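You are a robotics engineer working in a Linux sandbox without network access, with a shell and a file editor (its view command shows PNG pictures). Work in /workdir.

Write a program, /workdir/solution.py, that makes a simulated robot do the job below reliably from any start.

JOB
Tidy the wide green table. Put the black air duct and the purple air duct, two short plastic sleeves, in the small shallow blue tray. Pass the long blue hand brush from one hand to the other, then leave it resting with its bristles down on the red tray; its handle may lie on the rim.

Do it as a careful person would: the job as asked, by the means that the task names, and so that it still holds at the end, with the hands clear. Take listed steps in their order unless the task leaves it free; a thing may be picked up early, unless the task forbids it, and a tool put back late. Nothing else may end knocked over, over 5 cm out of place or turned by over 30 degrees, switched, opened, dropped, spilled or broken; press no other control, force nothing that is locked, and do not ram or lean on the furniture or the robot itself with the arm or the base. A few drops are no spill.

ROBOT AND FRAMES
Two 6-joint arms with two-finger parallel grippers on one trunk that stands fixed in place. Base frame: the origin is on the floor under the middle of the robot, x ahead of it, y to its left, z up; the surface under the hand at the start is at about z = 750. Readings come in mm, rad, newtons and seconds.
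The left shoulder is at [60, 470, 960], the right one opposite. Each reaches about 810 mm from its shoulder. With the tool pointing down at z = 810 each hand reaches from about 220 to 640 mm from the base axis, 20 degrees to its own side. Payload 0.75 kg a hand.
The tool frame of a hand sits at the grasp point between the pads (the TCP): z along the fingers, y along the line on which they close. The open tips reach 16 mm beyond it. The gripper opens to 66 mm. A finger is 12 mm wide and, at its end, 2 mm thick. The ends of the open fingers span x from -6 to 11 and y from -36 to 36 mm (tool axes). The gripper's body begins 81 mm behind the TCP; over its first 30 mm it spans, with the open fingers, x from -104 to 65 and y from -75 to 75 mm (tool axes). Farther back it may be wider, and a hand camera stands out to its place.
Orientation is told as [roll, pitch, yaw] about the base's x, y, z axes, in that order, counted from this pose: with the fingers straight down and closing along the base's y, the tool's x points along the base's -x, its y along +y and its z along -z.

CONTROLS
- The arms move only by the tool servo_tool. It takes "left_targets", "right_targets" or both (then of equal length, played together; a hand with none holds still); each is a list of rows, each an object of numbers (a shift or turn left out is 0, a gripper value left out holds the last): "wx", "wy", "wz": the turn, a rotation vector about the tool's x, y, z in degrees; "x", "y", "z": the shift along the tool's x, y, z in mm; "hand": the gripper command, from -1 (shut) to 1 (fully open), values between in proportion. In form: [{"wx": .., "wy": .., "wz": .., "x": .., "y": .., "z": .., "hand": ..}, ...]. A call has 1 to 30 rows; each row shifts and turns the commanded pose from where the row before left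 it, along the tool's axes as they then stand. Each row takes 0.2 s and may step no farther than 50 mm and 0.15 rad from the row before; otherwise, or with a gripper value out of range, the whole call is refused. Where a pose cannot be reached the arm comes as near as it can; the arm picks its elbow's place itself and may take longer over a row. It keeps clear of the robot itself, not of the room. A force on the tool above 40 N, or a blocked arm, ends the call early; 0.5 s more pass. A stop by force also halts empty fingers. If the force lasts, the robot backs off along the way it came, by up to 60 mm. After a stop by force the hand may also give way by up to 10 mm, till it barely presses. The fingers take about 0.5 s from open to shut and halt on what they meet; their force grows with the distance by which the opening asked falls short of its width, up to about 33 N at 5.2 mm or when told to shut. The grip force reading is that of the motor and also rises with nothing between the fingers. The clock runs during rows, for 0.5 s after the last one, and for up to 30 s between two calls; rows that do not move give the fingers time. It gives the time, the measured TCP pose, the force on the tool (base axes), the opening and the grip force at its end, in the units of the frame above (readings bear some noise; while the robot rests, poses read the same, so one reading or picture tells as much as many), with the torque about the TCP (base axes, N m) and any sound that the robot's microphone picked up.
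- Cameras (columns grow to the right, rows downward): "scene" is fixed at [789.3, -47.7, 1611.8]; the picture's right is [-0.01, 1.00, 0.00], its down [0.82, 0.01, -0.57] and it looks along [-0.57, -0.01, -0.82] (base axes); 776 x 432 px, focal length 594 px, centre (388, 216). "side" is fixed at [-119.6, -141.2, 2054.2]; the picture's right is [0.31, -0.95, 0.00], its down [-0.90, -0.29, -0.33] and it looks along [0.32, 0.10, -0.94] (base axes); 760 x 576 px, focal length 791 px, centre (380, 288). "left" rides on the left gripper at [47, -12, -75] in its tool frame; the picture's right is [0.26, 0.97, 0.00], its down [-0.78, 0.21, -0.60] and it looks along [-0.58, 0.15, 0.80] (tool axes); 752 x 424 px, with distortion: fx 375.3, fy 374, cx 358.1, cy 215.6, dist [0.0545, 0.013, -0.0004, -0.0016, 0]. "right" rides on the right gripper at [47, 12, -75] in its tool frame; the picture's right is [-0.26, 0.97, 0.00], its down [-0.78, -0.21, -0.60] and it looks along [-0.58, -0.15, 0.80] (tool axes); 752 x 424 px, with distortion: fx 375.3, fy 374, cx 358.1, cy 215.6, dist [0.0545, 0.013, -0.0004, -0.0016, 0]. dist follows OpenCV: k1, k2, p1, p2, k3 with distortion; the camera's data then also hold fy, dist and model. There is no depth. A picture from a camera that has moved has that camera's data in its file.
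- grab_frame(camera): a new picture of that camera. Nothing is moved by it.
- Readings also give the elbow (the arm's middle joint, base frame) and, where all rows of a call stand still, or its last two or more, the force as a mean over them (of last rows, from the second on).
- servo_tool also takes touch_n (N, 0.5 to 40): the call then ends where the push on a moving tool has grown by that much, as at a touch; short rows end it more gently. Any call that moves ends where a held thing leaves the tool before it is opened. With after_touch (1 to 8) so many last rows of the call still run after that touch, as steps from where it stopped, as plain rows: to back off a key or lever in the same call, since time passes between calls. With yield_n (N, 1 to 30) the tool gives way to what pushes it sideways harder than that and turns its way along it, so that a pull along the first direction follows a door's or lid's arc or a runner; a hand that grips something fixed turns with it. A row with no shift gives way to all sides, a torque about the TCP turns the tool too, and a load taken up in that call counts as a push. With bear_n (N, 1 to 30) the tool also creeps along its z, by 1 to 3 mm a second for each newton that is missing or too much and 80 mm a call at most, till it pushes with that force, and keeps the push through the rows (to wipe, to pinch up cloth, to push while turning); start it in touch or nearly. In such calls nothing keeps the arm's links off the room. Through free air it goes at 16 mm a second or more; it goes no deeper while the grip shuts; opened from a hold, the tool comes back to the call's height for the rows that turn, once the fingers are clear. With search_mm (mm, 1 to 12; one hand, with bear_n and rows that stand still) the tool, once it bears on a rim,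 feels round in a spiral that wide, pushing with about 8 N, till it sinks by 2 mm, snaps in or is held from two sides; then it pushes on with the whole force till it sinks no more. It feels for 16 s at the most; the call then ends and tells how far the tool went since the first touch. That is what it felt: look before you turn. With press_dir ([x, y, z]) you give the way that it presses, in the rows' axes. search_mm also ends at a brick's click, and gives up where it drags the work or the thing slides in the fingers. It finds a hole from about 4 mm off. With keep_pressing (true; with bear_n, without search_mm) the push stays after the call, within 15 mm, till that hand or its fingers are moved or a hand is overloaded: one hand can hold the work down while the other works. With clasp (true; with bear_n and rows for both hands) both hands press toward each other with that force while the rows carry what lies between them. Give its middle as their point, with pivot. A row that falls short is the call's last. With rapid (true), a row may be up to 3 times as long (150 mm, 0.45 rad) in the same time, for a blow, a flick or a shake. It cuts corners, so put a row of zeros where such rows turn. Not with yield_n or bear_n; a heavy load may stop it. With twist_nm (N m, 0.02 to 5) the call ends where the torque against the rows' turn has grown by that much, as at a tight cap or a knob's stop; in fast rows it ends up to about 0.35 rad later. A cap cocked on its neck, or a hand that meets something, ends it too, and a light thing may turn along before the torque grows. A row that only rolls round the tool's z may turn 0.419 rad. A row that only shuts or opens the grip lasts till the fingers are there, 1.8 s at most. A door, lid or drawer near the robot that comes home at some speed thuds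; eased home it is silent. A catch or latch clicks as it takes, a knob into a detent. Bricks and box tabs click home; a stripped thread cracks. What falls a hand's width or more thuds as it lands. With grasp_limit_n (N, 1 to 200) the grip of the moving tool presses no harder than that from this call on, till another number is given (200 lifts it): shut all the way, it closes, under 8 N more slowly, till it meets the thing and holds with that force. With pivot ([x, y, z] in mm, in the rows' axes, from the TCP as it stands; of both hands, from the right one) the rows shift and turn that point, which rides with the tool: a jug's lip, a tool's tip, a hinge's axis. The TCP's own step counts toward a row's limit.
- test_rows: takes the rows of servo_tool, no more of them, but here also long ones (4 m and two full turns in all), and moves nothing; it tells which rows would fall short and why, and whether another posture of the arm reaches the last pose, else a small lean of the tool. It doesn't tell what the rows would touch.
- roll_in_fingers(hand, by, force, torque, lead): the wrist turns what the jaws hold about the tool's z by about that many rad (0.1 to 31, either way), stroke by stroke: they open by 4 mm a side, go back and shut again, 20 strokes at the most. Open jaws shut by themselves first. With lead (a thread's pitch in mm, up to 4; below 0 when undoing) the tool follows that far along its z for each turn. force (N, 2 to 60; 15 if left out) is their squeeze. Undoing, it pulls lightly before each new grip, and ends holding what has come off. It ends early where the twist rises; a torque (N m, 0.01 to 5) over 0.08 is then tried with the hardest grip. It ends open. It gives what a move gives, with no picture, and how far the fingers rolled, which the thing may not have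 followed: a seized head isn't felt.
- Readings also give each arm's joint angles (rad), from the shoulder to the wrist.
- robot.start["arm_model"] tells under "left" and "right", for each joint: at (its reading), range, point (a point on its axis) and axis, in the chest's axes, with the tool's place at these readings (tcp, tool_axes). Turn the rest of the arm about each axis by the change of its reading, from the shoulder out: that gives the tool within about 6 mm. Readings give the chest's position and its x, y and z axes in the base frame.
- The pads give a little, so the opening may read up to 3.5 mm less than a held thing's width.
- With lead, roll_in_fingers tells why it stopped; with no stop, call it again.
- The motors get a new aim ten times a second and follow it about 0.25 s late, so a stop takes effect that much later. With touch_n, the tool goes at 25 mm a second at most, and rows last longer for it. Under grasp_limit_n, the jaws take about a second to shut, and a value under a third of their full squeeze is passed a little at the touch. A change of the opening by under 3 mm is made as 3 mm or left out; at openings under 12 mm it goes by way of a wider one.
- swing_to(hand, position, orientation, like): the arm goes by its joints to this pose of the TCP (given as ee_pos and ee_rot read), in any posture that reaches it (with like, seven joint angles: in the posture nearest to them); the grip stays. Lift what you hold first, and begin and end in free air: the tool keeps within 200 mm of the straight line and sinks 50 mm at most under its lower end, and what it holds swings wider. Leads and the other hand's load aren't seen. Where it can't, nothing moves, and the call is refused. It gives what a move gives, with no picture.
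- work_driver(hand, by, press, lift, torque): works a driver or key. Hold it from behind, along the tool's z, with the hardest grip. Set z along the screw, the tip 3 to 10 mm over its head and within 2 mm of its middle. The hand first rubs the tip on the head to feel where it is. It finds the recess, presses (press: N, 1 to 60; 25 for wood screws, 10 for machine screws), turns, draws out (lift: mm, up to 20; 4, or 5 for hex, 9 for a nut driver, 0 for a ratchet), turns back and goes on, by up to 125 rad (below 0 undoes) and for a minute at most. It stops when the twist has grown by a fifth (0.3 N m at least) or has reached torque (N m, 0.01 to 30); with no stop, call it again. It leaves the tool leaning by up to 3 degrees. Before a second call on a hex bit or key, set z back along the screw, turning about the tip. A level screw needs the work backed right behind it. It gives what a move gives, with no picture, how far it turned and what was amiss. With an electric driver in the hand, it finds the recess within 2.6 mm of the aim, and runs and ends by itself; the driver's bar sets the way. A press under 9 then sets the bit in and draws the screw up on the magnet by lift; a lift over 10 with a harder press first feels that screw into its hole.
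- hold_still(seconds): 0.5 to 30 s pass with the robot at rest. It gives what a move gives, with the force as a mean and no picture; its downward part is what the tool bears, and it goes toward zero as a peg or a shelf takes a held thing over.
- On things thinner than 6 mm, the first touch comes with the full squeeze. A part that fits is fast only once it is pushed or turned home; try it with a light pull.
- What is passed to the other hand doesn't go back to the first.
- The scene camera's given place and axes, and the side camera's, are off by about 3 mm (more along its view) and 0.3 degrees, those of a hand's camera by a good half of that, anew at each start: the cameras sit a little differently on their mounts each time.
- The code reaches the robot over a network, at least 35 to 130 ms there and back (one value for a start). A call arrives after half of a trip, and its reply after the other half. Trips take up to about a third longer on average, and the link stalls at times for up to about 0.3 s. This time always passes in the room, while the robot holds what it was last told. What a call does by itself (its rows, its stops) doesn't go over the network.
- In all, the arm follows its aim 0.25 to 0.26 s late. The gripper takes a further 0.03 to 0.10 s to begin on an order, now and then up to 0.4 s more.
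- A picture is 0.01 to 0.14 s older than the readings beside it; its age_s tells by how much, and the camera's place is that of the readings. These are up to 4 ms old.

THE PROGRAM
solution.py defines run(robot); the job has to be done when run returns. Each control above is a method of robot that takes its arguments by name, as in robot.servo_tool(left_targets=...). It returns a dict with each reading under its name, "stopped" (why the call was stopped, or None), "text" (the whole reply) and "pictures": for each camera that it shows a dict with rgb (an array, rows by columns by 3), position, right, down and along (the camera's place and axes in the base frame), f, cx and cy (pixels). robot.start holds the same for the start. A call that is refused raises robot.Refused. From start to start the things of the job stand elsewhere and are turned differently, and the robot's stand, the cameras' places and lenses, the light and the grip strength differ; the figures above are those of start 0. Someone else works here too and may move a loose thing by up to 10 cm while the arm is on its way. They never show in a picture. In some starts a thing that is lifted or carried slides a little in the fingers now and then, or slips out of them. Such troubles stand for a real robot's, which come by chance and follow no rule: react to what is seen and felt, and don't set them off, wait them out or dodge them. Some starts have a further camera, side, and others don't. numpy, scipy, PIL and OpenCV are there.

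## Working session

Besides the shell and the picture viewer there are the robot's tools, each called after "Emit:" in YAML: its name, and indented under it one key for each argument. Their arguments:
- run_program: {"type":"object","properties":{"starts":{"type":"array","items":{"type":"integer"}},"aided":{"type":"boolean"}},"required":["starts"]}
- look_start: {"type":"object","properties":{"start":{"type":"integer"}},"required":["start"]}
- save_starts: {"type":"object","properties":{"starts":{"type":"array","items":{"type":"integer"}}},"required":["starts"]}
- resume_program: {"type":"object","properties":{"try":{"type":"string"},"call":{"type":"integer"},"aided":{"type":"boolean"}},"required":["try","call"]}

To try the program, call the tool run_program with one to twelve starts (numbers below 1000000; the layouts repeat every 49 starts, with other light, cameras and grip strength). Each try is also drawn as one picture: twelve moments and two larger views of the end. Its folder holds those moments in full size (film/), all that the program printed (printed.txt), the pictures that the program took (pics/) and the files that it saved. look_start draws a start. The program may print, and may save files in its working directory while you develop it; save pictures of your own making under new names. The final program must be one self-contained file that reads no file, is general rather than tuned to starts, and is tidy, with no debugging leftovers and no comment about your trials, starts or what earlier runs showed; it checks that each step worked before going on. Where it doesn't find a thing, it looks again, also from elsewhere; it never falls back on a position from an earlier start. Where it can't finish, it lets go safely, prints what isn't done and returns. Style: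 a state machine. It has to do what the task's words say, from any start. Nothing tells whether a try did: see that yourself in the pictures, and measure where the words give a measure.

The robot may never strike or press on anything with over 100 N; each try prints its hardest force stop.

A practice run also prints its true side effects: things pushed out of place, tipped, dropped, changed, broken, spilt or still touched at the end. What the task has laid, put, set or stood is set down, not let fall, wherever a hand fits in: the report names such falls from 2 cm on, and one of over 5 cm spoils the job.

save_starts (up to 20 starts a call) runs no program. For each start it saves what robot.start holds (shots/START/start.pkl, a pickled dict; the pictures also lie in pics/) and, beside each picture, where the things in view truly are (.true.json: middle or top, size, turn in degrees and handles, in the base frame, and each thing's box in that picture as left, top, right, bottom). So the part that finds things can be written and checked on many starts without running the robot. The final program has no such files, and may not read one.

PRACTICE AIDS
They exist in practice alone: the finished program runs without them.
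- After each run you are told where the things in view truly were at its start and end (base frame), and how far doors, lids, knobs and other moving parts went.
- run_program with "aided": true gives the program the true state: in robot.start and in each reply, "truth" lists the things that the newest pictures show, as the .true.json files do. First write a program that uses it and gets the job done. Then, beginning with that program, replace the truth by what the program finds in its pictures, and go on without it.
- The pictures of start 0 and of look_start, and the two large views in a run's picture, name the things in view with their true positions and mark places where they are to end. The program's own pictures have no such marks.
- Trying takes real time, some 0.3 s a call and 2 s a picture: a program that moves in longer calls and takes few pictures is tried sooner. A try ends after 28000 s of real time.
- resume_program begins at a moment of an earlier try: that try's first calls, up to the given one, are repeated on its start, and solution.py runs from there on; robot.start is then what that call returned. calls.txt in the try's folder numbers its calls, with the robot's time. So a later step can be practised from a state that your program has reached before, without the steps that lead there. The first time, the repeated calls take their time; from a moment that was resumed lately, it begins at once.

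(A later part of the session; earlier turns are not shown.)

Emit:
run_program:
  starts: [2980,3176,3225,3274,3323]
  aided: true

```text
start 2980: the program ran to its end; ended at 224 s after 145 calls; force stops 0; side effects: none; picture: runs/035_start2980/film.png
truly, at the start (base frame, mm): air duct middle [216.0, 78.0, 763.0], turned -71.0 degrees; blue tray middle [335.0, 211.0, 764.0], turned 89.0 degrees; air duct middle [361.0, 73.0, 763.0], turned 67.0 degrees; hand brush middle [210.0, -139.0, 789.0], turned -90.0 degrees; red reject tray middle [325.0, -200.0, 785.0], turned -90.0 degrees; fan power button middle [426.0, 195.0, 773.0], slid to -0.0 (shut 0.0, open 2.0); fan housing middle [445.0, 190.0, 774.0], turned -90.0 degrees; motor lead middle [474.0, 261.0, 789.0]; battery cell middle [445.0, 147.0, 768.0], turned -90.0 degrees; cell spring middle [445.0, 113.0, 763.0], slid to 1.3 (shut 0.0, open 3.0); impeller middle [522.0, 255.0, 789.0], turned -90.0 degrees; air duct middle [520.0, 150.0, 763.0], turned -90.0 degrees; motor core middle [522.0, 255.0, 764.0], turned -90.0 degrees; handle cover middle [448.0, 336.0, 760.0], turned -6.0 degrees; handle cover middle [454.0, 338.0, 757.0], turned 7.0 degrees; handle cover middle [451.0, 336.0, 754.0], turned -3.0 degrees
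truly, at the end (base frame, mm): air duct middle [337.0, 241.0, 767.0], turned -100.0 degrees; blue tray middle [335.0, 211.0, 764.0], turned 89.0 degrees; air duct middle [335.0, 178.0, 767.0], turned 97.0 degrees; hand brush middle [327.0, -245.0, 803.0], turned 90.0 degrees; red reject tray middle [325.0, -200.0, 785.0], turned -90.0 degrees; trim ring middle [450.0, -308.0, 816.0], turned -90.0 degrees; handle cover middle [450.0, -397.0, 781.0], turned -90.0 degrees; fan power button middle [431.0, -356.0, 773.0], slid to -0.0 (shut 0.0, open 2.0); air duct middle [450.0, -306.0, 799.0], turned -90.0 degrees; impeller middle [450.0, -306.0, 797.0], turned -90.0 degrees; hand fan middle [450.0, -361.0, 774.0], turned -90.0 degrees; handle cover middle [448.0, 336.0, 760.0], turned -6.0 degrees; handle cover middle [454.0, 338.0, 757.0], turned 7.0 degrees; handle cover middle [451.0, 336.0, 754.0], turned -3.0 degrees; handle cover middle [448.0, 338.0, 751.0], turned 4.0 degrees; trim ring middle [545.0, -308.0, 816.0], turned -90.0 degrees
truly, parts that move: fan power button slides from 0 (shut) to 2 (open) mm: -0 at the start, -0 to -0 on the way, -0 at the end; cell spring slides from 0 (shut) to 3 (open) mm: 1.3 at the start, -0 to 1.3 on the way, 1.3 at the end; motor shaft turns from 0 (shut) to 360 (open) degrees: 0 at the start, 0 to 0 on the way, 0 at the end
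surv insp appr pick stow veri appr pick stow veri appr appr pick pull(l114r0Nr12) appr pick pres(l49r38Nr15) take lay(r-56f20F) veri chec
[ 96 156.3] CLEAR left [0,0,60]
The job is done.

start 3176: the program ran to its end; ended at 196 s after 135 calls; force stops 0; side effects: none; picture: runs/035_start3176/film.png
truly, at the start (base frame, mm): air duct middle [216.0, 78.0, 763.0], turned -71.0 degrees; blue tray middle [335.0, 211.0, 764.0], turned 89.0 degrees; air duct middle [361.0, 73.0, 763.0], turned 67.0 degrees; hand brush middle [210.0, -139.0, 789.0], turned -90.0 degrees; red reject tray middle [325.0, -200.0, 785.0], turned -90.0 degrees; fan power button middle [426.0, 195.0, 773.0], slid to -0.0 (shut 0.0, open 2.0); battery cell middle [445.0, 147.0, 768.0], turned -90.0 degrees; fan housing middle [445.0, 190.0, 774.0], turned -90.0 degrees; cell spring middle [433.0, -146.0, 764.0], slid to -0.0 (shut 0.0, open 3.0); cell spring middle [445.0, 113.0, 763.0], slid to 1.3 (shut 0.0, open 3.0); motor lead middle [474.0, 261.0, 789.0]; trim ring middle [450.0, -308.0, 816.0], turned -90.0 degrees; fan housing middle [439.0, -70.0, 774.0], turned -95.0 degrees; air duct middle [450.0, -306.0, 799.0], turned -90.0 degrees; impeller middle [450.0, -306.0, 797.0], turned -90.0 degrees; air duct middle [520.0, 150.0, 763.0], turned -90.0 degrees
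truly, at the end (base frame, mm): air duct middle [333.0, 177.0, 767.0], turned -115.0 degrees; blue tray middle [335.0, 211.0, 764.0], turned 89.0 degrees; air duct middle [333.0, 244.0, 767.0], turned 156.0 degrees; hand brush middle [324.0, -156.0, 803.0], turned -89.0 degrees; red reject tray middle [325.0, -200.0, 785.0], turned -90.0 degrees; trim ring middle [450.0, -308.0, 816.0], turned -90.0 degrees; handle cover middle [450.0, -397.0, 781.0], turned -90.0 degrees; fan power button middle [431.0, -356.0, 773.0], slid to -0.0 (shut 0.0, open 2.0); air duct middle [450.0, -306.0, 799.0], turned -90.0 degrees; impeller middle [450.0, -306.0, 797.0], turned -90.0 degrees; hand fan middle [450.0, -361.0, 774.0], turned -90.0 degrees; handle cover middle [448.0, 336.0, 760.0], turned -6.0 degrees; handle cover middle [454.0, 338.0, 757.0], turned 7.0 degrees; handle cover middle [451.0, 336.0, 754.0], turned -3.0 degrees; handle cover middle [448.0, 338.0, 751.0], turned 4.0 degrees; trim ring middle [545.0, -308.0, 816.0], turned -90.0 degrees
truly, parts that move: fan power button slides from 0 (shut) to 2 (open) mm: -0 at the start, -0 to -0 on the way, -0 at the end; cell spring slides from 0 (shut) to 3 (open) mm: -0 at the start, -0 to 1.3 on the way, -0 at the end; motor shaft turns from 0 (shut) to 360 (open) degrees: 0 at the start, 0 to 0 on the way, 0 at the end
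surv insp appr pick stow veri appr pick stow veri appr pick pull(l114r0Nr12) appr pick pres(l41r30Nr15) take lay(r-56f30F) veri chec
[ 90 135.8] CLEAR left [0,0,60]
The job is done.

start 3225: the program ran to its end; ended at 284 s after 163 calls; force stops 0; side effects: none; picture: runs/035_start3225/film.png
truly, at the start (base frame, mm): air duct middle [216.0, 78.0, 763.0], turned -71.0 degrees; blue tray middle [335.0, 211.0, 764.0], turned 89.0 degrees; air duct middle [361.0, 73.0, 763.0], turned 67.0 degrees; hand brush middle [210.0, -139.0, 789.0], turned -90.0 degrees; red reject tray middle [325.0, -200.0, 785.0], turned -90.0 degrees; trim ring middle [450.0, -308.0, 816.0], turned -90.0 degrees; air duct middle [450.0, -306.0, 799.0], turned -90.0 degrees; impeller middle [450.0, -306.0, 797.0], turned -90.0 degrees; cell spring middle [433.0, -146.0, 764.0], slid to -0.0 (shut 0.0, open 3.0); motor core middle [450.0, -303.0, 772.0], turned -90.0 degrees; fan housing middle [439.0, -70.0, 774.0], turned -95.0 degrees; trim ring middle [545.0, -308.0, 816.0], turned -90.0 degrees; impeller middle [505.0, -160.0, 757.0], turned -90.0 degrees; fan power button middle [431.0, -356.0, 773.0], slid to -0.0 (shut 0.0, open 2.0); air duct middle [545.0, -306.0, 799.0], turned -90.0 degrees; hand fan middle [450.0, -361.0, 774.0], turned -90.0 degrees
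truly, at the end (base frame, mm): air duct middle [334.0, 180.0, 767.0], turned 79.0 degrees; blue tray middle [335.0, 212.0, 764.0], turned 89.0 degrees; air duct middle [335.0, 246.0, 767.0], turned 157.0 degrees; hand brush middle [324.0, -153.0, 803.0], turned -89.0 degrees; red reject tray middle [325.0, -200.0, 785.0], turned -90.0 degrees; trim ring middle [450.0, -308.0, 816.0], turned -90.0 degrees; handle cover middle [450.0, -397.0, 781.0], turned -90.0 degrees; fan power button middle [431.0, -356.0, 773.0], slid to -0.0 (shut 0.0, open 2.0); air duct middle [450.0, -306.0, 799.0], turned -90.0 degrees; impeller middle [450.0, -306.0, 797.0], turned -90.0 degrees; hand fan middle [450.0, -361.0, 774.0], turned -90.0 degrees; handle cover middle [448.0, 336.0, 760.0], turned -6.0 degrees; handle cover middle [454.0, 338.0, 757.0], turned 7.0 degrees; handle cover middle [451.0, 336.0, 754.0], turned -3.0 degrees; handle cover middle [448.0, 338.0, 751.0], turned 4.0 degrees; trim ring middle [545.0, -308.0, 816.0], turned -90.0 degrees
truly, parts that move: cell spring slides from 0 (shut) to 3 (open) mm: -0 at the start, -0 to 1.3 on the way, -0 at the end; fan power button slides from 0 (shut) to 2 (open) mm: -0 at the start, -0 to -0 on the way, -0 at the end; motor shaft turns from 0 (shut) to 360 (open) degrees: 0 at the start, 0 to 0 on the way, 0 at the end
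surv insp appr pick appr sear stud appr pick stow veri appr pick stow veri appr pick appr pick pull(l78r20Nr12) appr pick pres(l49r38Nr15) take lay(r-56f20F) veri chec
[ 34  71.0] MISS left 0.0 3.3
[ 37  73.8] CLEAR left [42,42,30]
[ 88 156.1] MISS left 26.0 16.0
[114 219.8] CLEAR left [0,0,60]
The job is done.

start 3274: the program ran to its end; ended at 191 s after 135 calls; force stops 0; side effects: none; picture: runs/035_start3274/film.png
truly, at the start (base frame, mm): air duct middle [216.0, 78.0, 763.0], turned -71.0 degrees; blue tray middle [335.0, 211.0, 764.0], turned 90.0 degrees; air duct middle [361.0, 73.0, 763.0], turned 67.0 degrees; hand brush middle [210.0, -139.0, 789.0], turned -90.0 degrees; red reject tray middle [325.0, -200.0, 785.0], turned -90.0 degrees; fan power button middle [420.0, -64.0, 773.0], slid to -0.0 (shut 0.0, open 2.0); cell spring middle [433.0, -146.0, 764.0], slid to -0.0 (shut 0.0, open 3.0); fan housing middle [439.0, -70.0, 774.0], turned -95.0 degrees; trim ring middle [450.0, -308.0, 816.0], turned -90.0 degrees; fan power button middle [426.0, 195.0, 773.0], slid to -0.0 (shut 0.0, open 2.0); battery cell middle [445.0, 147.0, 768.0], turned -90.0 degrees; air duct middle [450.0, -306.0, 799.0], turned -90.0 degrees; fan housing middle [445.0, 191.0, 774.0], turned -90.0 degrees; impeller middle [450.0, -306.0, 797.0], turned -90.0 degrees; cell spring middle [445.0, 113.0, 763.0], slid to 1.3 (shut 0.0, open 3.0); motor lead middle [473.0, 261.0, 789.0]
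truly, at the end (base frame, mm): air duct middle [335.0, 243.0, 767.0], turned -100.0 degrees; blue tray middle [335.0, 210.0, 764.0], turned 90.0 degrees; air duct middle [334.0, 176.0, 767.0], turned 99.0 degrees; hand brush middle [326.0, -153.0, 803.0], turned -90.0 degrees; red reject tray middle [325.0, -200.0, 785.0], turned -90.0 degrees; trim ring middle [450.0, -308.0, 816.0], turned -90.0 degrees; handle cover middle [450.0, -397.0, 781.0], turned -90.0 degrees; fan power button middle [431.0, -356.0, 773.0], slid to -0.0 (shut 0.0, open 2.0); air duct middle [450.0, -306.0, 799.0], turned -90.0 degrees; impeller middle [450.0, -306.0, 797.0], turned -90.0 degrees; hand fan middle [450.0, -360.0, 774.0], turned -90.0 degrees; handle cover middle [448.0, 336.0, 760.0], turned -6.0 degrees; handle cover middle [454.0, 338.0, 757.0], turned 7.0 degrees; handle cover middle [451.0, 336.0, 754.0], turned -3.0 degrees; handle cover middle [448.0, 338.0, 751.0], turned 4.0 degrees; motor lead middle [473.0, 261.0, 789.0]
truly, parts that move: fan power button slides from 0 (shut) to 2 (open) mm: -0 at the start, -0 to -0 on the way, -0 at the end; cell spring slides from 0 (shut) to 3 (open) mm: -0 at the start, -0 to 1.3 on the way, -0 at the end; motor shaft turns from 0 (shut) to 360 (open) degrees: 0 at the start, 0 to 0 on the way, 0 at the end
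surv insp appr pick stow veri appr pick stow veri appr pick pull(l114r0Nr12) appr pick pres(l49r38Nr15) take lay(r-56f20F) veri chec
[ 69  95.5] MISS left 26.0 3.9
[ 90 134.6] CLEAR left [21,21,60]
The job is done.

start 3323: the program ran to its end; ended at 190 s after 127 calls; force stops 0; side effects: none; picture: runs/035_start3323/film.png
truly, at the start (base frame, mm): air duct middle [216.0, 78.0, 763.0], turned -71.0 degrees; blue tray middle [335.0, 211.0, 764.0], turned 89.0 degrees; air duct middle [361.0, 73.0, 763.0], turned 67.0 degrees; hand brush middle [210.0, -139.0, 789.0], turned -90.0 degrees; red reject tray middle [325.0, -200.0, 785.0], turned -90.0 degrees; fan power button middle [420.0, -65.0, 773.0], slid to -0.0 (shut 0.0, open 2.0); cell spring middle [433.0, -146.0, 764.0], slid to -0.0 (shut 0.0, open 3.0); fan housing middle [439.0, -70.0, 774.0], turned -95.0 degrees; trim ring middle [450.0, -308.0, 816.0], turned -90.0 degrees; air duct middle [450.0, -306.0, 799.0], turned -90.0 degrees; impeller middle [505.0, -160.0, 757.0], turned -90.0 degrees; motor shaft middle [522.0, -5.0, 780.0], turned to 0.0 degrees (shut 0.0, open 360.0); air duct middle [542.0, -85.0, 763.0], turned -90.0 degrees; fan power button middle [426.0, 195.0, 773.0], slid to -0.0 (shut 0.0, open 2.0); trim ring middle [545.0, -308.0, 816.0], turned -90.0 degrees; motor core middle [522.0, -5.0, 764.0], turned -90.0 degrees
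truly, at the end (base frame, mm): air duct middle [334.0, 179.0, 767.0], turned -55.0 degrees; blue tray middle [335.0, 211.0, 764.0], turned 90.0 degrees; air duct middle [335.0, 245.0, 767.0], turned 157.0 degrees; hand brush middle [326.0, -148.0, 803.0], turned -89.0 degrees; red reject tray middle [325.0, -200.0, 785.0], turned -90.0 degrees; trim ring middle [450.0, -308.0, 816.0], turned -90.0 degrees; handle cover middle [450.0, -397.0, 781.0], turned -90.0 degrees; fan power button middle [431.0, -356.0, 773.0], slid to -0.0 (shut 0.0, open 2.0); air duct middle [450.0, -306.0, 799.0], turned -90.0 degrees; impeller middle [450.0, -306.0, 797.0], turned -90.0 degrees; hand fan middle [450.0, -361.0, 774.0], turned -90.0 degrees; handle cover middle [448.0, 336.0, 760.0], turned -6.0 degrees; handle cover middle [454.0, 338.0, 757.0], turned 7.0 degrees; handle cover middle [451.0, 336.0, 754.0], turned -3.0 degrees; handle cover middle [448.0, 338.0, 751.0], turned 4.0 degrees; trim ring middle [545.0, -308.0, 816.0], turned -90.0 degrees
truly, parts that move: fan power button slides from 0 (shut) to 2 (open) mm: -0 at the start, -0 to -0 on the way, -0 at the end; cell spring slides from 0 (shut) to 3 (open) mm: -0 at the start, -0 to 1.3 on the way, -0 at the end; motor shaft turns from 0 (shut) to 360 (open) degrees: 0 at the start, 0 to 0 on the way, 0 at the end
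surv insp appr pick stow veri appr pick stow veri appr pick pull(l114r0Nr12) appr pick pres(l41r30Nr15) take lay(r-56f30F) veri chec
[ 84 136.6] CLEAR left [21,21,60]
The job is done.
```

```bash
cd /workdir; awk -F'[][]' '{split($2,a," "); if (a[1]>=76 && a[1]<=104) print}' runs/035_start3225/log.txt | cut -c1-200; echo; awk -F'[][]' '{split($2,a," "); if (a[1]>=4 && a[1]<=37) print}' runs/035_start3225/log.txt | cut -c1-200
```

```text
[ 79 128.5] == verify purple duct left l0 open 57.3 65.9
[ 79 128.5] route left room 31 from [336,242,826] to [321,231,887] 2
[ 81 129.5] pic 31  l[324,230,886]sk[-2,-1,-2][2,-0,-2] blue[-3,-3,-0]43/43 pure[-3,-3,0]26/28 blake[-3,-3,-0]12/13
[ 81 129.5] == choose purple duct left l0 open 57.3 65.9
[ 81 129.5] == approach brush left l0 open 57.3 65.9
[ 81 129.5] plans left:39.6 41r30Nr26;
[ 81 129.5] plans right:inf None;
[ 81 129.5] plans left:37.6 114r0Nr12;
[ 81 129.5] plans right:inf None;
[ 81 129.5] route left room 40 from [324,230,886] to [225,-10,923] 15
[ 83 150.5] pic 32  l[227,-4,921]sk[-0,0,-2][2,-1,-2] rede[-1,-4,-0]54/56 brue[-2,-6,-0]p0r-0(p0t0)161/161
[ 83 150.5] == pick brush left 114r0Nr12 open 57.3 65.9
[ 86 153.6] pic 33  l[216,-28,864]sk[-1,1,-3][2,-1,-2] rede[-2,-4,-0]58/70 brue[-1,-6,0]p0r-0(p0t0)139/140
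[ 88 156.1] MISS left 26.0 16.0
[ 89 157.7] == approach brush left 114r0Nr12 open 37.4 65.9
[ 89 157.7] plans left:39.1 41r30Nr26;
[ 89 157.7] plans right:inf None;
[ 89 157.7] plans left:41.2 78r20Nr12;
[ 89 157.7] plans right:inf None;
[ 89 157.7] route left room 40 from [221,-32,922] to [224,-14,907] 3
[ 91 172.9] pic 34  l[222,-14,904]sk[-2,-0,-5][2,-1,-3] rede[-1,-3,-0]99/101 brue[-2,-6,0]p0r-0(p0t0)139/140
[ 91 172.9] == pick brush left 78r20Nr12 open 37.4 65.9
[ 93 174.8] pic 35  l[212,-50,860]sk[-2,1,-5][2,-2,-3] rede[-1,-4,-0]88/98 brue[-1,-7,0]p0r-0(p0t0)134/134
[ 95 176.4] pic 36  l[212,-59,846]sk[-2,1,-6][2,-2,-3] rede[-1,-3,0]83/93 brue[-1,-7,-0]p0r-0(p0t0)131/131
[ 97 178.2] pic 37  l[208,-67,821]sk[-3,1,-7][2,-2,-3] rede[-1,-3,0]73/79 brue[-1,-7,-0]p0r-0(p0t0)130/130
[ 98 179.7] == choose brush left 78r20Nr12 open 21.6 65.9
[ 98 179.7] == pull brush left 78r20Nr12 open 21.6 65.9
[104 196.8] == choose brush left 78r20Nr12 open 35.1 65.9
[104 196.8] == approach brush left 78r20Nr12 open 35.1 65.9
[104 196.8] plans left:7.7 49r38Nr15;
[104 196.8] plans right:inf None;
[104 196.8] route left room 24 from [234,117,865] to [253,146,877] 3

[  4  11.3] route left room 40 from [268,110,1078] to [339,202,947] 5
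[  6  12.9] pic 1  l[335,201,949]sk[-4,0,1][2,-0,-2] blue[-5,-3,0]68/68 pure[-4,-4,0]5/5? blake[-3,-5,0]12/12
[  6  12.9] == choose black duct None None open 65.9 65.9
[  6  12.9] == approach black duct None None open 65.9 65.9
[  6  12.9] plans left:4.1 l20;
[  6  12.9] route left room 36 from [335,201,949] to [231,74,874] 5
[  8  17.6] pic 2  l[231,74,868]sk[-2,-0,-4][1,-1,-3] blue[-5,-3,0]37/38 brue[-1,-5,-0]p0r-0(p0t0)11/12? pure[-2,-3,-0]43/45 blake[-2,-5,0]40/41
[  8  17.6] == pick black duct left l20 open 65.9 65.9
[ 11  20.6] pic 3 suspect l[230,71,812]sk[-2,-0,-4][1,-1,-3] blue[-5,-4,0]19/20 pure[-2,-3,-0]17/18 blake[-3,70,0]0/44?
[ 11  20.6] pic 4 scene rede[2,-3,-0]146/165 blue[-4,-3,0]73/75 brue[1,-6,-0]p0r0(p0t0)111/111 pure[-2,-3,-0]46/46 blake[-4,70,0]26/27
[ 11  20.6] pic 5 side rede[1,-3,-0]114/117 blue[-3,-2,0]20/20 brue[-0,-6,-0]p0r-0(p0t0)157/159 pure[-3,-3,-0]37/40 blake[-4,69,0]30/32
[ 14  20.6] pic 6  l[229,72,811]sk[-2,-0,-4][1,-1,-3] blue[-5,-4,0]19/20 pure[-2,-3,-0]17/17
[ 15  26.3] == approach black duct left l20 open 59.0 65.9
[ 15  26.3] plans left:inf None;
[ 15  26.3] plans left:inf None;
[ 15  26.3] plans right:inf None;
[ 15  26.3] == choose black duct left None open 59.0 65.9
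[ 15  26.3] == search black duct left None open 59.0 65.9
[ 15  26.3] route left room 40 from [254,78,865] to [340,400,980] 9
[ 16  39.1] pic 7 scene rede[2,-3,-0]145/165 blue[-5,-3,0]72/75 brue[1,-4,-0]p0r-0(p0t0)76/76 pure[-2,-3,-0]44/46
[ 16  39.1] pic 8 side rede[1,-3,-0]149/149 blue[-4,-4,0]1/2? brue[-0,-5,-0]p0r-0(p0t0)155/159 pure[-2,-3,-0]10/10?
[ 18  39.1] == choose black duct left None open 59.0 65.9
[ 18  39.1] == study black duct left None open 59.0 65.9
[ 19  46.2] route left room 40 from [341,397,983] to [223,17,894] 11
[ 21  49.0] pic 9  l[225,23,892]sk[-1,2,-3][2,-2,-2] rede[-1,-4,-0]60/77 brue[-2,-6,-0]p-0r-0(p0t0)158/158 pure[-2,-2,-0]22/22 blake[-3,-4,2]t3(0)23/24
[ 21  49.0] == approach black duct left None open 65.9 65.9
[ 21  49.0] plans left:16.2 l21;
[ 21  49.0] route left room 33 from [225,23,892] to [268,-0,862] 9
[ 23  60.0] pic 10  l[271,0,862]sk[-1,1,-4][2,-2,-2] rede[-0,-4,-0]15/15 brue[-2,-6,-0]p-0r-0(p0t0)58/58 blake[-2,-4,2]t1(0)35/41
[ 23  60.0] == pick black duct left l21 open 65.9 65.9
[ 26  63.0] pic 11  l[236,-12,815]sk[1,2,-2][2,-1,-2] rede[-0,-4,-0]14/14 brue[-4,-6,-0]p-0r-0(p0t0)37/38 blake[-3,-4,3]t3(0)29/40
[ 30  66.4] pic 12  l[223,-13,800]sk[1,2,-3][2,-1,-2] rede[-0,-4,-0]13/13 brue[-4,-6,-0]p0r-0(p0t0)27/28 blake[-3,-4,2]t4(0)33/43
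[ 34  71.0] MISS left 0.0 3.3
[ 35  71.0] pic 13  l[219,-13,770]sk[3,2,-6][2,-2,-2] rede[-0,-4,-0]3/5? brue[-3,-6,0]p0r-0(p0t0)19/21 blake[-1,-4,2]t4(1)24/27
[ 37  73.8] CLEAR left [42,42,30]
```

```bash
cd /workdir; cat src/10_geometry.py src/30_vision.py
```

```text
# ------------------------------------------------------------------ geometry
# A pose is a 4 x 4 matrix; lengths are in mm and angles in rad.

UP = np.array([0.0, 0.0, 1.0])
TOOL_DOWN = np.diag([-1.0, 1.0, -1.0])
HALF_TURN = np.diag([-1.0, -1.0, 1.0])
UPSIDE_DOWN = np.diag([1.0, -1.0, -1.0])


def pose(place=(0, 0, 0), axes=None):
    T = np.eye(4)
    T[:3, 3] = place
    if axes is not None:
        T[:3, :3] = axes
    return T


def inverse(T):
    return pose(-T[:3, :3].T @ T[:3, 3], T[:3, :3].T)


def carry(T, points):
    return np.asarray(points, float) @ T[:3, :3].T + T[:3, 3]


def turn(vector):
    return Rotation.from_rotvec(vector).as_matrix()


def turn_of(axes):
    return Rotation.from_matrix(axes[:3, :3]).as_rotvec()


def shifted(T, by):
    return pose(T[:3, 3] + np.asarray(by, float), T[:3, :3])


def nudged(T, step):
    """T, shifted by step[:3] and turned about its own origin by step[3:] (base axes)."""
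    return pose(T[:3, 3] + step[:3], turn(step[3:]) @ T[:3, :3])


def step_between(A, B):
    """The step that nudges A onto B."""
    return np.r_[B[:3, 3] - A[:3, 3], turn_of(B[:3, :3] @ A[:3, :3].T)]


def offset(A, B, lever):
    """How far two poses are apart; a turn counts by what it moves the end of a lever."""
    step = step_between(A, B)
    return max(np.linalg.norm(step[:3]), lever * np.linalg.norm(step[3:]))


def unit(v):
    v = np.asarray(v, float)
    return v / (np.linalg.norm(v, axis=-1, keepdims=True) + 1e-12)


def heading(yaw):
    return np.array([math.cos(yaw), math.sin(yaw), 0.0])


def yaw_of(T):
    return math.atan2(T[1, 0], T[0, 0])


def wrap(angle, period=2 * math.pi):
    return (angle + period / 2) % period - period / 2


def short_of(value, wanted, scale):
    """A cost that grows as a value falls short of what is wanted."""
    return (np.maximum(wanted - value, 0.0) / scale) ** 2


def standing(x, y, yaw=0.0, z=TABLE_Z):
    return pose((x, y, z), turn(UP * yaw))


def tool_axes(yaw, lean=0.0):
    """Fingers down, closing square to the heading yaw, their tips leaning toward that heading."""
    return turn(UP * yaw) @ turn((0, -lean, 0)) @ TOOL_DOWN


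def box(x0, x1, y0, y1, z0, z1):
    return np.array([(x, y, z) for x in (x0, x1) for y in (y0, y1) for z in (z0, z1)], float)


def ring(radius, z, count=32):
    a = np.arange(count) * 2 * math.pi / count
    return np.c_[radius * np.cos(a), radius * np.sin(a), np.full(count, float(z))]


class Solid:
    """A convex body."""

    def __init__(self, corners):
        self.hull = ConvexHull(corners)
        self.corners = self.hull.points[self.hull.vertices]
        self.planes = np.unique(self.hull.equations.round(5), axis=0)
        self.middle = (self.corners.min(axis=0) + self.corners.max(axis=0)) / 2
        self.radius = np.linalg.norm(self.corners - self.middle, axis=1).max()

    def depth(self, points):
        """How far the points lie outside (at least); below zero they are inside."""
        out = np.linalg.norm(points - self.middle, axis=1) - self.radius
        near = out < 40
        out[near] = np.maximum(out[near], (points[near] @ self.planes[:, :3].T + self.planes[:, 3]).max(axis=1))
        return out

    def entry(self, eye, points, grow=0.0):
        """Where the rays from the eye (0) through the points (1) enter; inf where they miss."""
        rays, toward = points - eye, self.middle - eye
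        near = toward @ toward - (rays @ toward) ** 2 / (rays ** 2).sum(1) < (self.radius + 2 * grow) ** 2
        found = np.full(len(points), np.inf)
        if near.any():
            rate = rays[near] @ self.planes[:, :3].T
            rate = np.where(np.abs(rate) < 1e-9, 1e-9, rate)
            at = (grow - self.planes[:, :3] @ eye - self.planes[:, 3]) / rate
            enter = np.where(rate < 0, at, 0.0).max(axis=1)
            leave = np.where(rate > 0, at, np.inf).min(axis=1)
            found[near] = np.where(enter < leave, enter, np.inf)
        return found

    def surface(self, spacing):
        """Points all over the body's faces."""
        points = []
        for a, b, c in self.hull.points[self.hull.simplices]:
            n = math.ceil(max(np.linalg.norm([b - a, c - a, c - b], axis=1)) / spacing)
            points += [a + (i * (b - a) + j * (c - a)) / n for i in range(n + 1) for j in range(n + 1 - i)]
        points = np.vstack([self.corners, points])
        return points[np.unique(np.round(points / spacing), axis=0, return_index=True)[1]]

    def edge_samples(self, spacing):
        """Rows of: a point on an edge, the edge's direction, the normals of its two faces."""
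        rows = []
        hull = self.hull
        for face, others in enumerate(hull.neighbors):
            for k, other in enumerate(others):
                n1, n2 = hull.equations[face, :3], hull.equations[other, :3]
                if other < face or n1 @ n2 > 0.99999:
                    continue
                a, b = hull.points[np.delete(hull.simplices[face], k)]
                count = max(1, round(np.linalg.norm(b - a) / spacing))
                for t in (np.arange(count) + 0.5) / count:
                    rows.append((a + t * (b - a), unit(b - a), n1, n2))
        return np.array(rows)


class Shape:
    """A thing as a union of convex bodies; the coloured ones give its outline in a picture."""

    def __init__(self, colour, coloured, plain=(), spacing=4.0):
        self.colour = colour
        self.coloured = [Solid(c) for c in coloured]
        self.solids = self.coloured + [Solid(c) for c in plain]
        self.edges = [s.edge_samples(spacing) for s in self.coloured]
        self.corners = np.vstack([s.corners for s in self.solids])

    def outline(self, eye):
        """Points of the outline seen from the eye, with its direction and outward normal there."""
        found = []
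        for solid, edges in zip(self.coloured, self.edges):
            ray = edges[:, 0] - eye
            edges = edges[(ray * edges[:, 2]).sum(1) * (ray * edges[:, 3]).sum(1) < 0]
            point, along = edges[:, 0], edges[:, 1]
            normal = unit(np.cross(along, point - eye))
            normal *= np.sign((normal * (edges[:, 2] + edges[:, 3])).sum(1))[:, None]
            keep = np.abs((unit(point - eye) * along).sum(1)) < 0.97
            for other in self.solids:
                if other is not solid:
                    behind = np.inf if other in self.coloured else 0.97
                    keep &= ~(other.entry(eye, point + normal) < behind)
            found.append(np.stack([point, along, normal], 1)[keep])
        return np.vstack(found)
# ------------------------------------------------------------------ pictures

def ramp(x, low, high):
    return np.clip((x - low) / (high - low), 0.0, 1.0)


def colour_maps(rgb):
    """How surely each pixel has each colour of the job, from 0 to 1."""
    r, g, b = cv2.split(cv2.GaussianBlur(rgb, (0, 0), 0.7))
    total = r + g + b + 30
    green = (g - np.maximum(r, b)) / total
    table = green > 0.035
    light = np.median(total[table]) if table.mean() > 0.02 else 330.0
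    maps = {
        "blue": ramp(np.minimum(b - g, 0.6 * (b - r)) / total, 0.04, 0.085),
        "red": ramp((r - np.maximum(g, b)) / total, 0.08, 0.17),
        "purple": ramp((np.minimum(r, b) - g) / total, 0.0, 0.05) * ramp((r - g) / total, 0.01, 0.05),
    }
    straw = ramp((g - b) / total, 0.015, 0.04) * ramp((r - g) / total, -0.015, 0.01) * (1 - maps["red"])
    grey = ramp(np.maximum(np.abs(g - r), np.abs(g - b)) / total, 0.065, 0.035) * ramp(total / light, 1.6, 1.3)
    dark = ramp(total / light, 0.6, 0.42)
    plain = 1 - np.maximum.reduce(list(maps.values()))
    maps["black"] = np.maximum(grey, dark) * plain
    maps["white"] = ramp(green, 0.035, 0.015) * ramp(total / light, 1.25, 1.55) * plain
    return {**maps, "straw": cv2.GaussianBlur(straw, (0, 0), 1.5)}


def sample(image, pixels):
    flat = pixels.reshape(-1, 2).astype(np.float32)
    parts = [cv2.remap(image, flat[None, i:i + 30000], None, cv2.INTER_LINEAR)[0]
             for i in range(0, len(flat), 30000)]
    return np.concatenate(parts).reshape(pixels.shape[:-1] + image.shape[2:])


def picture_pose(picture):
    axes = np.array([picture[k] for k in ("right", "down", "along")]).T
    return pose(picture["position"], Rotation.from_matrix(axes).as_matrix())


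class View:
    """A picture, its camera's pose, and the bodies that stand in its way."""

    def __init__(self, picture):
        self.rgb = np.asarray(picture["rgb"], np.float32)
        self.maps = colour_maps(self.rgb)
        self.pose = picture_pose(picture)
        self.focal = np.array([picture["f"], picture.get("fy", picture["f"])])
        self.centre = np.array([picture["cx"], picture["cy"]]) - PIXEL_MIDDLE
        self.dist = picture.get("dist", np.zeros(5))
        self.size = np.array(self.rgb.shape[1::-1])
        self.riding = []    # (solid, pose in the camera's frame, margin)
        self.standing = []  # (solid, pose in the base frame, margin)

    def pixels(self, local):
        """Where points of the camera's frame show; those behind it land far outside."""
        z = local[..., 2]
        x, y = np.clip(np.moveaxis(local[..., :2], -1, 0) / np.maximum(z, 1e-3), -3, 3)
        k1, k2, p1, p2, k3 = self.dist
        r2 = x * x + y * y
        gain = 1 + r2 * (k1 + r2 * (k2 + r2 * k3))
        u = x * gain + 2 * p1 * x * y + p2 * (r2 + 2 * x * x)
        v = y * gain + 2 * p2 * x * y + p1 * (r2 + 2 * y * y)
        return np.where(z[..., None] > 5, np.stack([u, v], -1) * self.focal + self.centre, -1e4)

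    def project(self, points):
        return self.pixels(carry(inverse(self.pose), points))

    def inside(self, pixels, border=1.0):
        return ((pixels >= border) & (pixels <= self.size - 1 - border)).all(axis=-1)

    def first_hit(self, points, others=()):
        """Where the rays from the camera (0) through the points (1) meet the robot or the other bodies."""
        first = np.full(len(points), np.inf)
        for solid, T, margin in [(s, self.pose @ T, m) for s, T, m in self.riding] + self.standing + list(others):
            back = inverse(T)
            first = np.minimum(first, solid.entry(carry(back, self.pose[:3, 3]), carry(back, points), margin))
        return first

    def blocked(self, points, others=()):
        return self.first_hit(points, others) < 1

    def outline(self, shape, T, others=()):
        """The visible outline of a shape at T: its points, their pixels, their outward normals,
        and how many points the whole outline has."""
        rows = shape.outline(carry(inverse(T), self.pose[:3, 3]))
        world = carry(T, rows[:, 0])
        at = self.project(world)
        keep = self.inside(at, 4)
        keep[keep] = ~self.blocked(world[keep], others)
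        rows, world, at = rows[keep], world[keep], at[keep]
        along = unit(self.project(world + 0.2 * rows[:, 1] @ T[:3, :3].T) - at)
        out = self.project(world + 0.2 * rows[:, 2] @ T[:3, :3].T) - at
        normal = np.c_[along[:, 1], -along[:, 0]]
        return rows[:, 0], at, normal * np.sign((normal * out).sum(1))[:, None], len(keep)

    def edges(self, colour, at, normal, reach):
        """Seeks the colour's end along each normal: how far off it is, and how clear (0 to 1)."""
        span = 3 if reach < 8 else 5
        t = np.arange(-reach - span, reach + span + 1)
        spots = at[:, None] + t[None, :, None] * normal[:, None]
        line = sample(self.maps[colour], spots)
        total = np.cumsum(np.c_[np.zeros(len(at)), line], axis=1)
        k = np.arange(span, len(t) - span)
        drop = (total[:, k] - total[:, k - span] - total[:, k + span + 1] + total[:, k + 1]) / span
        drop *= self.inside(spots[:, k - span]) & self.inside(spots[:, k + span])
        best = (drop * (1 - 0.3 * np.abs(t[k]) / reach)).argmax(axis=1)
        off = t[k][best].astype(float)
        fine = np.arange(-3, 3.01, 0.5)
        mix = sample(self.rgb, at[:, None] + (off[:, None] + fine)[..., None] * normal[:, None])
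        inner, outer = mix[:, :2].mean(1), mix[:, -2:].mean(1)
        contrast = inner - outer
        share = ((mix - outer[:, None]) * contrast[:, None]).sum(2) / ((contrast ** 2).sum(1)[:, None] + 1)
        off += np.clip(share, 0, 1).sum(1) * 0.5 - 3.25
        return off, drop[np.arange(len(at)), best]


class Guess:
    """A thing's supposed pose; the rows of spread are steps by which that may well be off."""

    def __init__(self, thing, T, spread):
        self.shape, self.solids = thing.shape, thing.obstacle
        self.pose, self.prior, self.spread = T, T, spread
        self.hiders = []    # further bodies that may stand in front of it
        self.whole = 0      # the points of its outline,
        self.in_view = 0    # those of them that could show,
        self.telling = 0    # those that have a background of another colour,
        self.seen = 0       # and those that the picture confirms
        self.closeness = 0  # how snugly the outline lies on the edges, from 0 to 1

    @property
    def share(self):
        return self.seen / max(self.telling, 1)

    def confirmed(self):
        return self.share > 0.56 and self.seen >= max(12, 0.08 * self.whole, 0.35 * self.in_view)

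    def doubtful(self):
        return self.share < 0.72 and self.telling >= max(15, 0.12 * self.whole)

    def refuted(self):
        return self.share < 0.4 and self.telling >= max(8, 0.08 * self.whole)

    def bodies(self, margin=1.0):
        return [(solid, self.pose, margin) for solid in self.solids]


def fit(view, guesses, camera_spread, reaches, camera_prior=None):
    """Moves the guesses and the view's camera till the outlines lie on the picture's edges."""
    prior = view.pose if camera_prior is None else camera_prior
    firmness = block_diag(*[np.linalg.inv(s.T @ s) for s in [camera_spread] + [g.spread for g in guesses]])
    for reach in reaches:
        matches = []
        for g in guesses:
            others = g.hiders + [b for o in guesses if o is not g for b in o.bodies()]
            local, at, normal, g.whole = view.outline(g.shape, g.pose, others)
            g.in_view, g.telling, g.seen, g.closeness = len(at), 0, 0, 0
            if len(at):
                off, clear = view.edges(g.shape.colour, at, normal, reach)
                good = clear > 0.3
                close = 1.5 + 0.5 * view.focal[0] / np.linalg.norm(carry(g.pose, local) - view.pose[:3, 3], axis=1)
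                seen = good & (np.abs(off) < close)
                alike = np.minimum(*(sample(view.maps[g.shape.colour], at + d * normal) for d in (-3, 4))) > 0.6
                g.seen, g.telling = int(seen.sum()), int((seen | ~alike).sum())
                g.closeness = (good / (1 + (2 * off / close) ** 2)).sum() / (g.telling + 5)
                matches.append((g, local[good], (at + off[:, None] * normal)[good], normal[good],
                                clear[good] * min(1.0, 40 / len(at))))
        for soft in (reach * 0.6, reach * 0.35, reach * 0.25):
            info = firmness.copy()
            pull = -info @ np.concatenate([step_between(prior, view.pose)]
                                          + [step_between(g.prior, g.pose) for g in guesses])
            for g, local, target, normal, weight in matches:
                world = carry(g.pose, local)
                at = view.project(world)
                miss = ((at - target) * normal).sum(1)
                slope = np.stack([((view.project(world + 0.1 * e) - at) * normal).sum(1) * 10
                                  for e in np.eye(3)], 1)
                J = np.zeros((len(world), len(info)))
                J[:, :6] = -np.c_[slope, np.cross(world - view.pose[:3, 3], slope)]
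                k = 6 + 6 * guesses.index(g)
                J[:, k:k + 6] = np.c_[slope, np.cross(world - g.pose[:3, 3], slope)]
                w = weight / (1 + (miss / soft) ** 2) ** 2 / max(1.0, 0.25 * reach) ** 2
                info += J.T @ (J * w[:, None])
                pull -= J.T @ (w * miss)
            step = np.linalg.solve(info, pull).reshape(-1, 6)
            view.pose = nudged(view.pose, step[0])
            for g, s in zip(guesses, step[1:]):
                g.pose = nudged(g.pose, s)


def match_scores(view, guess, poses):
    """How well the outline would part its colour from the rest, for each pose in the camera's frame."""
    local, _, normal, _ = view.outline(guess.shape, guess.pose, guess.hiders)
    if len(local) < 5:
        return np.zeros(len(poses))
    pick = np.linspace(0, len(local) - 1, min(len(local), 60)).astype(int)
    at = view.pixels(local[pick] @ poses[:, :3, :3].transpose(0, 2, 1) + poses[:, None, :3, 3])
    image, normal = view.maps[guess.shape.colour], normal[pick]
    drop = sum(sample(image, at - d * normal) - sample(image, at + d * normal) for d in (2, 5, 9)) / 3
    return (drop * view.inside(at, 5)).sum(1)


def align(view, guesses, widest):
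    """Turns the view's camera, by up to the widest angle, to where the guesses match best."""
    while widest > 0.01:
        across, roll = np.linspace(-widest, widest, 17), np.linspace(-widest, widest, 5) * 0.6
        turns = np.stack(np.meshgrid(across, across, roll), -1).reshape(-1, 3)
        changes = np.tile(np.eye(4), (len(turns), 1, 1))
        changes[:, :3, :3] = turn(turns)
        scores = -np.linalg.norm(turns, axis=1) / widest
        for g in guesses:
            trust = 0.5 if g.shape.colour == "black" else 1.0
            scores += trust * match_scores(view, g, changes @ inverse(view.pose) @ g.pose)
        view.pose = view.pose @ inverse(changes[scores.argmax()])
        widest /= 4


def jiggle(view, guess):
    """Moves a guess, within what it may be off, to where it matches best."""
    trials = np.random.default_rng(0).normal(size=(1200, len(guess.spread)))
    trials[0] = 0
    for scale in (1.0, 0.5, 0.25):
        steps = trials @ guess.spread * scale
        poses = np.tile(guess.pose, (len(steps), 1, 1))
        poses[:, :3, :3] = turn(steps[:, 3:]) @ guess.pose[:3, :3]
        poses[:, :3, 3] += steps[:, :3]
        scores = match_scores(view, guess, inverse(view.pose) @ poses) - 0.3 * scale ** 2 * (trials ** 2).sum(1)
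        guess.pose = poses[scores.argmax()]


def search(view, thing, others, count=3):
    """The likeliest poses of a thing that stands anywhere on the table, each with its score."""
    cell = 5.0 if thing.period else 4.0
    xs, ys = np.arange(*WORK_AREA[:2], cell), np.arange(*WORK_AREA[2:], cell)
    grid = np.stack(np.meshgrid(xs, ys, [TABLE_Z + thing.top], indexing="ij"), -1).reshape(-1, 3)
    at = view.project(grid)
    known = view.inside(at)
    known[known] = ~view.blocked(grid[known], others)
    wanted = unwanted = view.maps[thing.shape.colour]
    if thing.shape.colour == "black":  # other things have dark holes, too
        wanted = wanted - 2 * view.maps["purple"] - view.maps["white"]
        unwanted = unwanted + view.maps["white"]
    layers = np.array([sample(wanted, at) * known, sample(unwanted, at) * known, known], np.float32)
    half = int(max(np.linalg.norm(p, axis=1).max() for p in thing.plan) / cell) + 7
    size = [fft.next_fast_len(n + 2 * half, real=True) for n in (len(xs), len(ys))]
    layers = fft.rfft2(layers.reshape(3, len(xs), -1), size)
    yaws = np.arange(0, thing.period, math.pi / 26) if thing.period else np.zeros(1)
    scores = []
    for yaw in yaws:
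        core = np.zeros((2 * half + 1,) * 2, np.uint8)
        for polygon in thing.plan:
            corners = half - (polygon @ turn(UP * yaw)[:2, :2].T)[:, ::-1] / cell
            cv2.fillConvexPoly(core, np.round(corners).astype(np.int32), 1)
        near, far = (cv2.dilate(core, cv2.getStructuringElement(cv2.MORPH_ELLIPSE, (n, n))) for n in (3, 11))
        core, halo = (fft.rfft2(m.astype(np.float32) / np.float32(m.sum()), size) for m in (core, far - near))
        sums = fft.irfft2(np.array([layers[0] * core, layers[2] * core, layers[1] * halo, layers[2] * halo]), size)
        inner, inner_seen, outer, outer_seen = sums[:, half:half + len(xs), half:half + len(ys)]
        contrast = inner / (inner_seen + 0.03) - (outer + 0.03) / (outer_seen + 0.03)
        scores.append(np.sqrt(np.maximum(inner_seen, 0)) * contrast)
    scores, found = np.array(scores), []
    for _ in range(count):
        k, i, j = np.unravel_index(scores.argmax(), scores.shape)
        if scores[k, i, j] < 0.2:
            break
        found.append((standing(xs[i], ys[j], yaws[k]), scores[k, i, j]))
        alike = np.abs(wrap(yaws - yaws[k], thing.period or 1.0)) < 0.5
        scores[alike, max(i - 7, 0):i + 8, max(j - 7, 0):j + 8] = -1
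    return found


class Silhouette:
    """The rays of a picture that pass through or close by the brush's colours, about a given point."""

    def __init__(self, view, point, hiders, lookalikes):
        steps = np.arange(-222, 223, 6.0)
        grid = point + np.stack(np.meshgrid(steps, steps), -1) @ view.pose[:3, :2].T
        self.eye, at, points = view.pose[:3, 3], view.project(grid), grid.reshape(-1, 3)
        self.ends = np.minimum(view.first_hit(points, hiders), (self.eye[2] - TABLE_Z + 3)
                               / np.maximum(self.eye[2] - points[:, 2], 1.0))
        mistakable = view.first_hit(points, lookalikes) < view.first_hit(points)
        usable = view.inside(at) & ((self.ends > 0.6) & ~mistakable).reshape(at.shape[:2])
        blue, straw = (sample(view.maps[colour], at) * usable for colour in ("blue", "straw"))
        straw *= cv2.dilate(blue, np.ones((17, 17)))
        keep = (usable & (cv2.dilate(np.maximum(blue, straw), np.ones((7, 7))) > 0.5)).ravel()
        self.rays, self.ends = (points - self.eye)[keep].astype(np.float32), self.ends[keep].astype(np.float32)
        self.gains = {"blue": (2 * blue - 1).ravel()[keep], "straw": (straw - 0.3 - 0.5 * blue).ravel()[keep]}

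    def scores(self, poses):
        """For each pose of the brush: the rays that it explains, less those that speak against it."""
        back = poses[:, :3, :3].transpose(0, 2, 1).astype(np.float32)
        eye = back @ (self.eye - poses[:, :3, 3])[..., None].astype(np.float32)
        rate = 1 / (back @ self.rays.T + np.float32(1e-6))
        first, gain = self.ends, 0.0
        for colour, *corners in BRUSH_BLOCKS:
            a, b = ((np.float32(corner)[:, None] - eye) * rate for corner in corners)
            enter, leave = np.minimum(a, b).max(axis=1), np.maximum(a, b).min(axis=1)
            hit = (enter < leave) & (enter < first)
            first, gain = np.where(hit, enter, first), np.where(hit, self.gains[colour], gain)
        return gain.sum(axis=1)


def match_brush(silhouettes, starts):
    """Climbs from these poses of the brush to the one that best explains the pictures: its pose and its score."""
    def scores(poses):
        sunk = TABLE_Z - (poses[:, 2, :3] @ corners.T + poses[:, 2, 3:]).min(axis=1)
        return sum(s.scores(poses) for s in silhouettes) - short_of(-sunk, -2, 1) - short_of(sunk, -35, 4)

    corners = np.vstack([box(*np.ravel([low, high], "F")) for _, low, high in BRUSH_BLOCKS])
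    rng, pivot = np.random.default_rng(0), pose((BRUSH_BALANCE, 0, 52))
    best = np.array(starts)
    for count, scale in ((len(best), 1.0), (8, 0.6), (4, 0.4), (2, 0.25), (1, 0.12)):
        best = best[np.argsort(-scores(best))[:count]]
        for _ in range(7):
            steps = rng.normal(size=(len(best), 160 // len(best), 6)) * (30, 14, 14, 0.5, 0.14, 0.14) * scale
            steps *= rng.random(steps.shape) < 0.5
            steps[:, 0] = 0
            moves = np.tile(np.eye(4), steps.shape[:2] + (1, 1))
            moves[..., :3, :3] = turn(steps[..., 3:].reshape(-1, 3)).reshape(steps.shape[:2] + (3, 3))
            moves[..., :3, 3] = steps[..., :3]
            trials = best[:, None] @ pivot @ moves @ inverse(pivot)
            merit = scores(trials.reshape(-1, 4, 4)).reshape(steps.shape[:2])
            best = trials[np.arange(len(best)), merit.argmax(axis=1)]
    return best[0], merit.max()
```

```bash
cd /workdir; cat build.py; awk 'length>120 {print FILENAME": "FNR": "length}' src/*.py; python3 -m pyflakes --version; python3 -m vulture --version
```

```text
"""build.py [final] [extra files...]: joins src/*.py into solution.py"""
import sys, glob, re
args=sys.argv[1:]; final='final' in args; extra=[a for a in args if a!='final']
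parts=[open(f).read().rstrip('\n') for f in sorted(glob.glob('/workdir/src/*.py'))]
if not final: parts+= [open(f).read().rstrip('\n') for f in ['/workdir/dev/hooks.py']+extra]
text='\n\n\n'.join(parts)+'\n'
if final: text=''.join(l for l in text.splitlines(True) if not l.rstrip().endswith('# DEV'))
compile(text,'solution.py','exec')
open('/workdir/solution.py','w').write(text)
print(len(text.splitlines()),'lines', 'final' if final else 'dev')
src/45_world.py: 247: 121
src/50_plans.py: 153: 122
src/50_plans.py: 171: 122
src/50_plans.py: 322: 122
python3.13: No module named pyflakes
python3.13: No module named vulture
```

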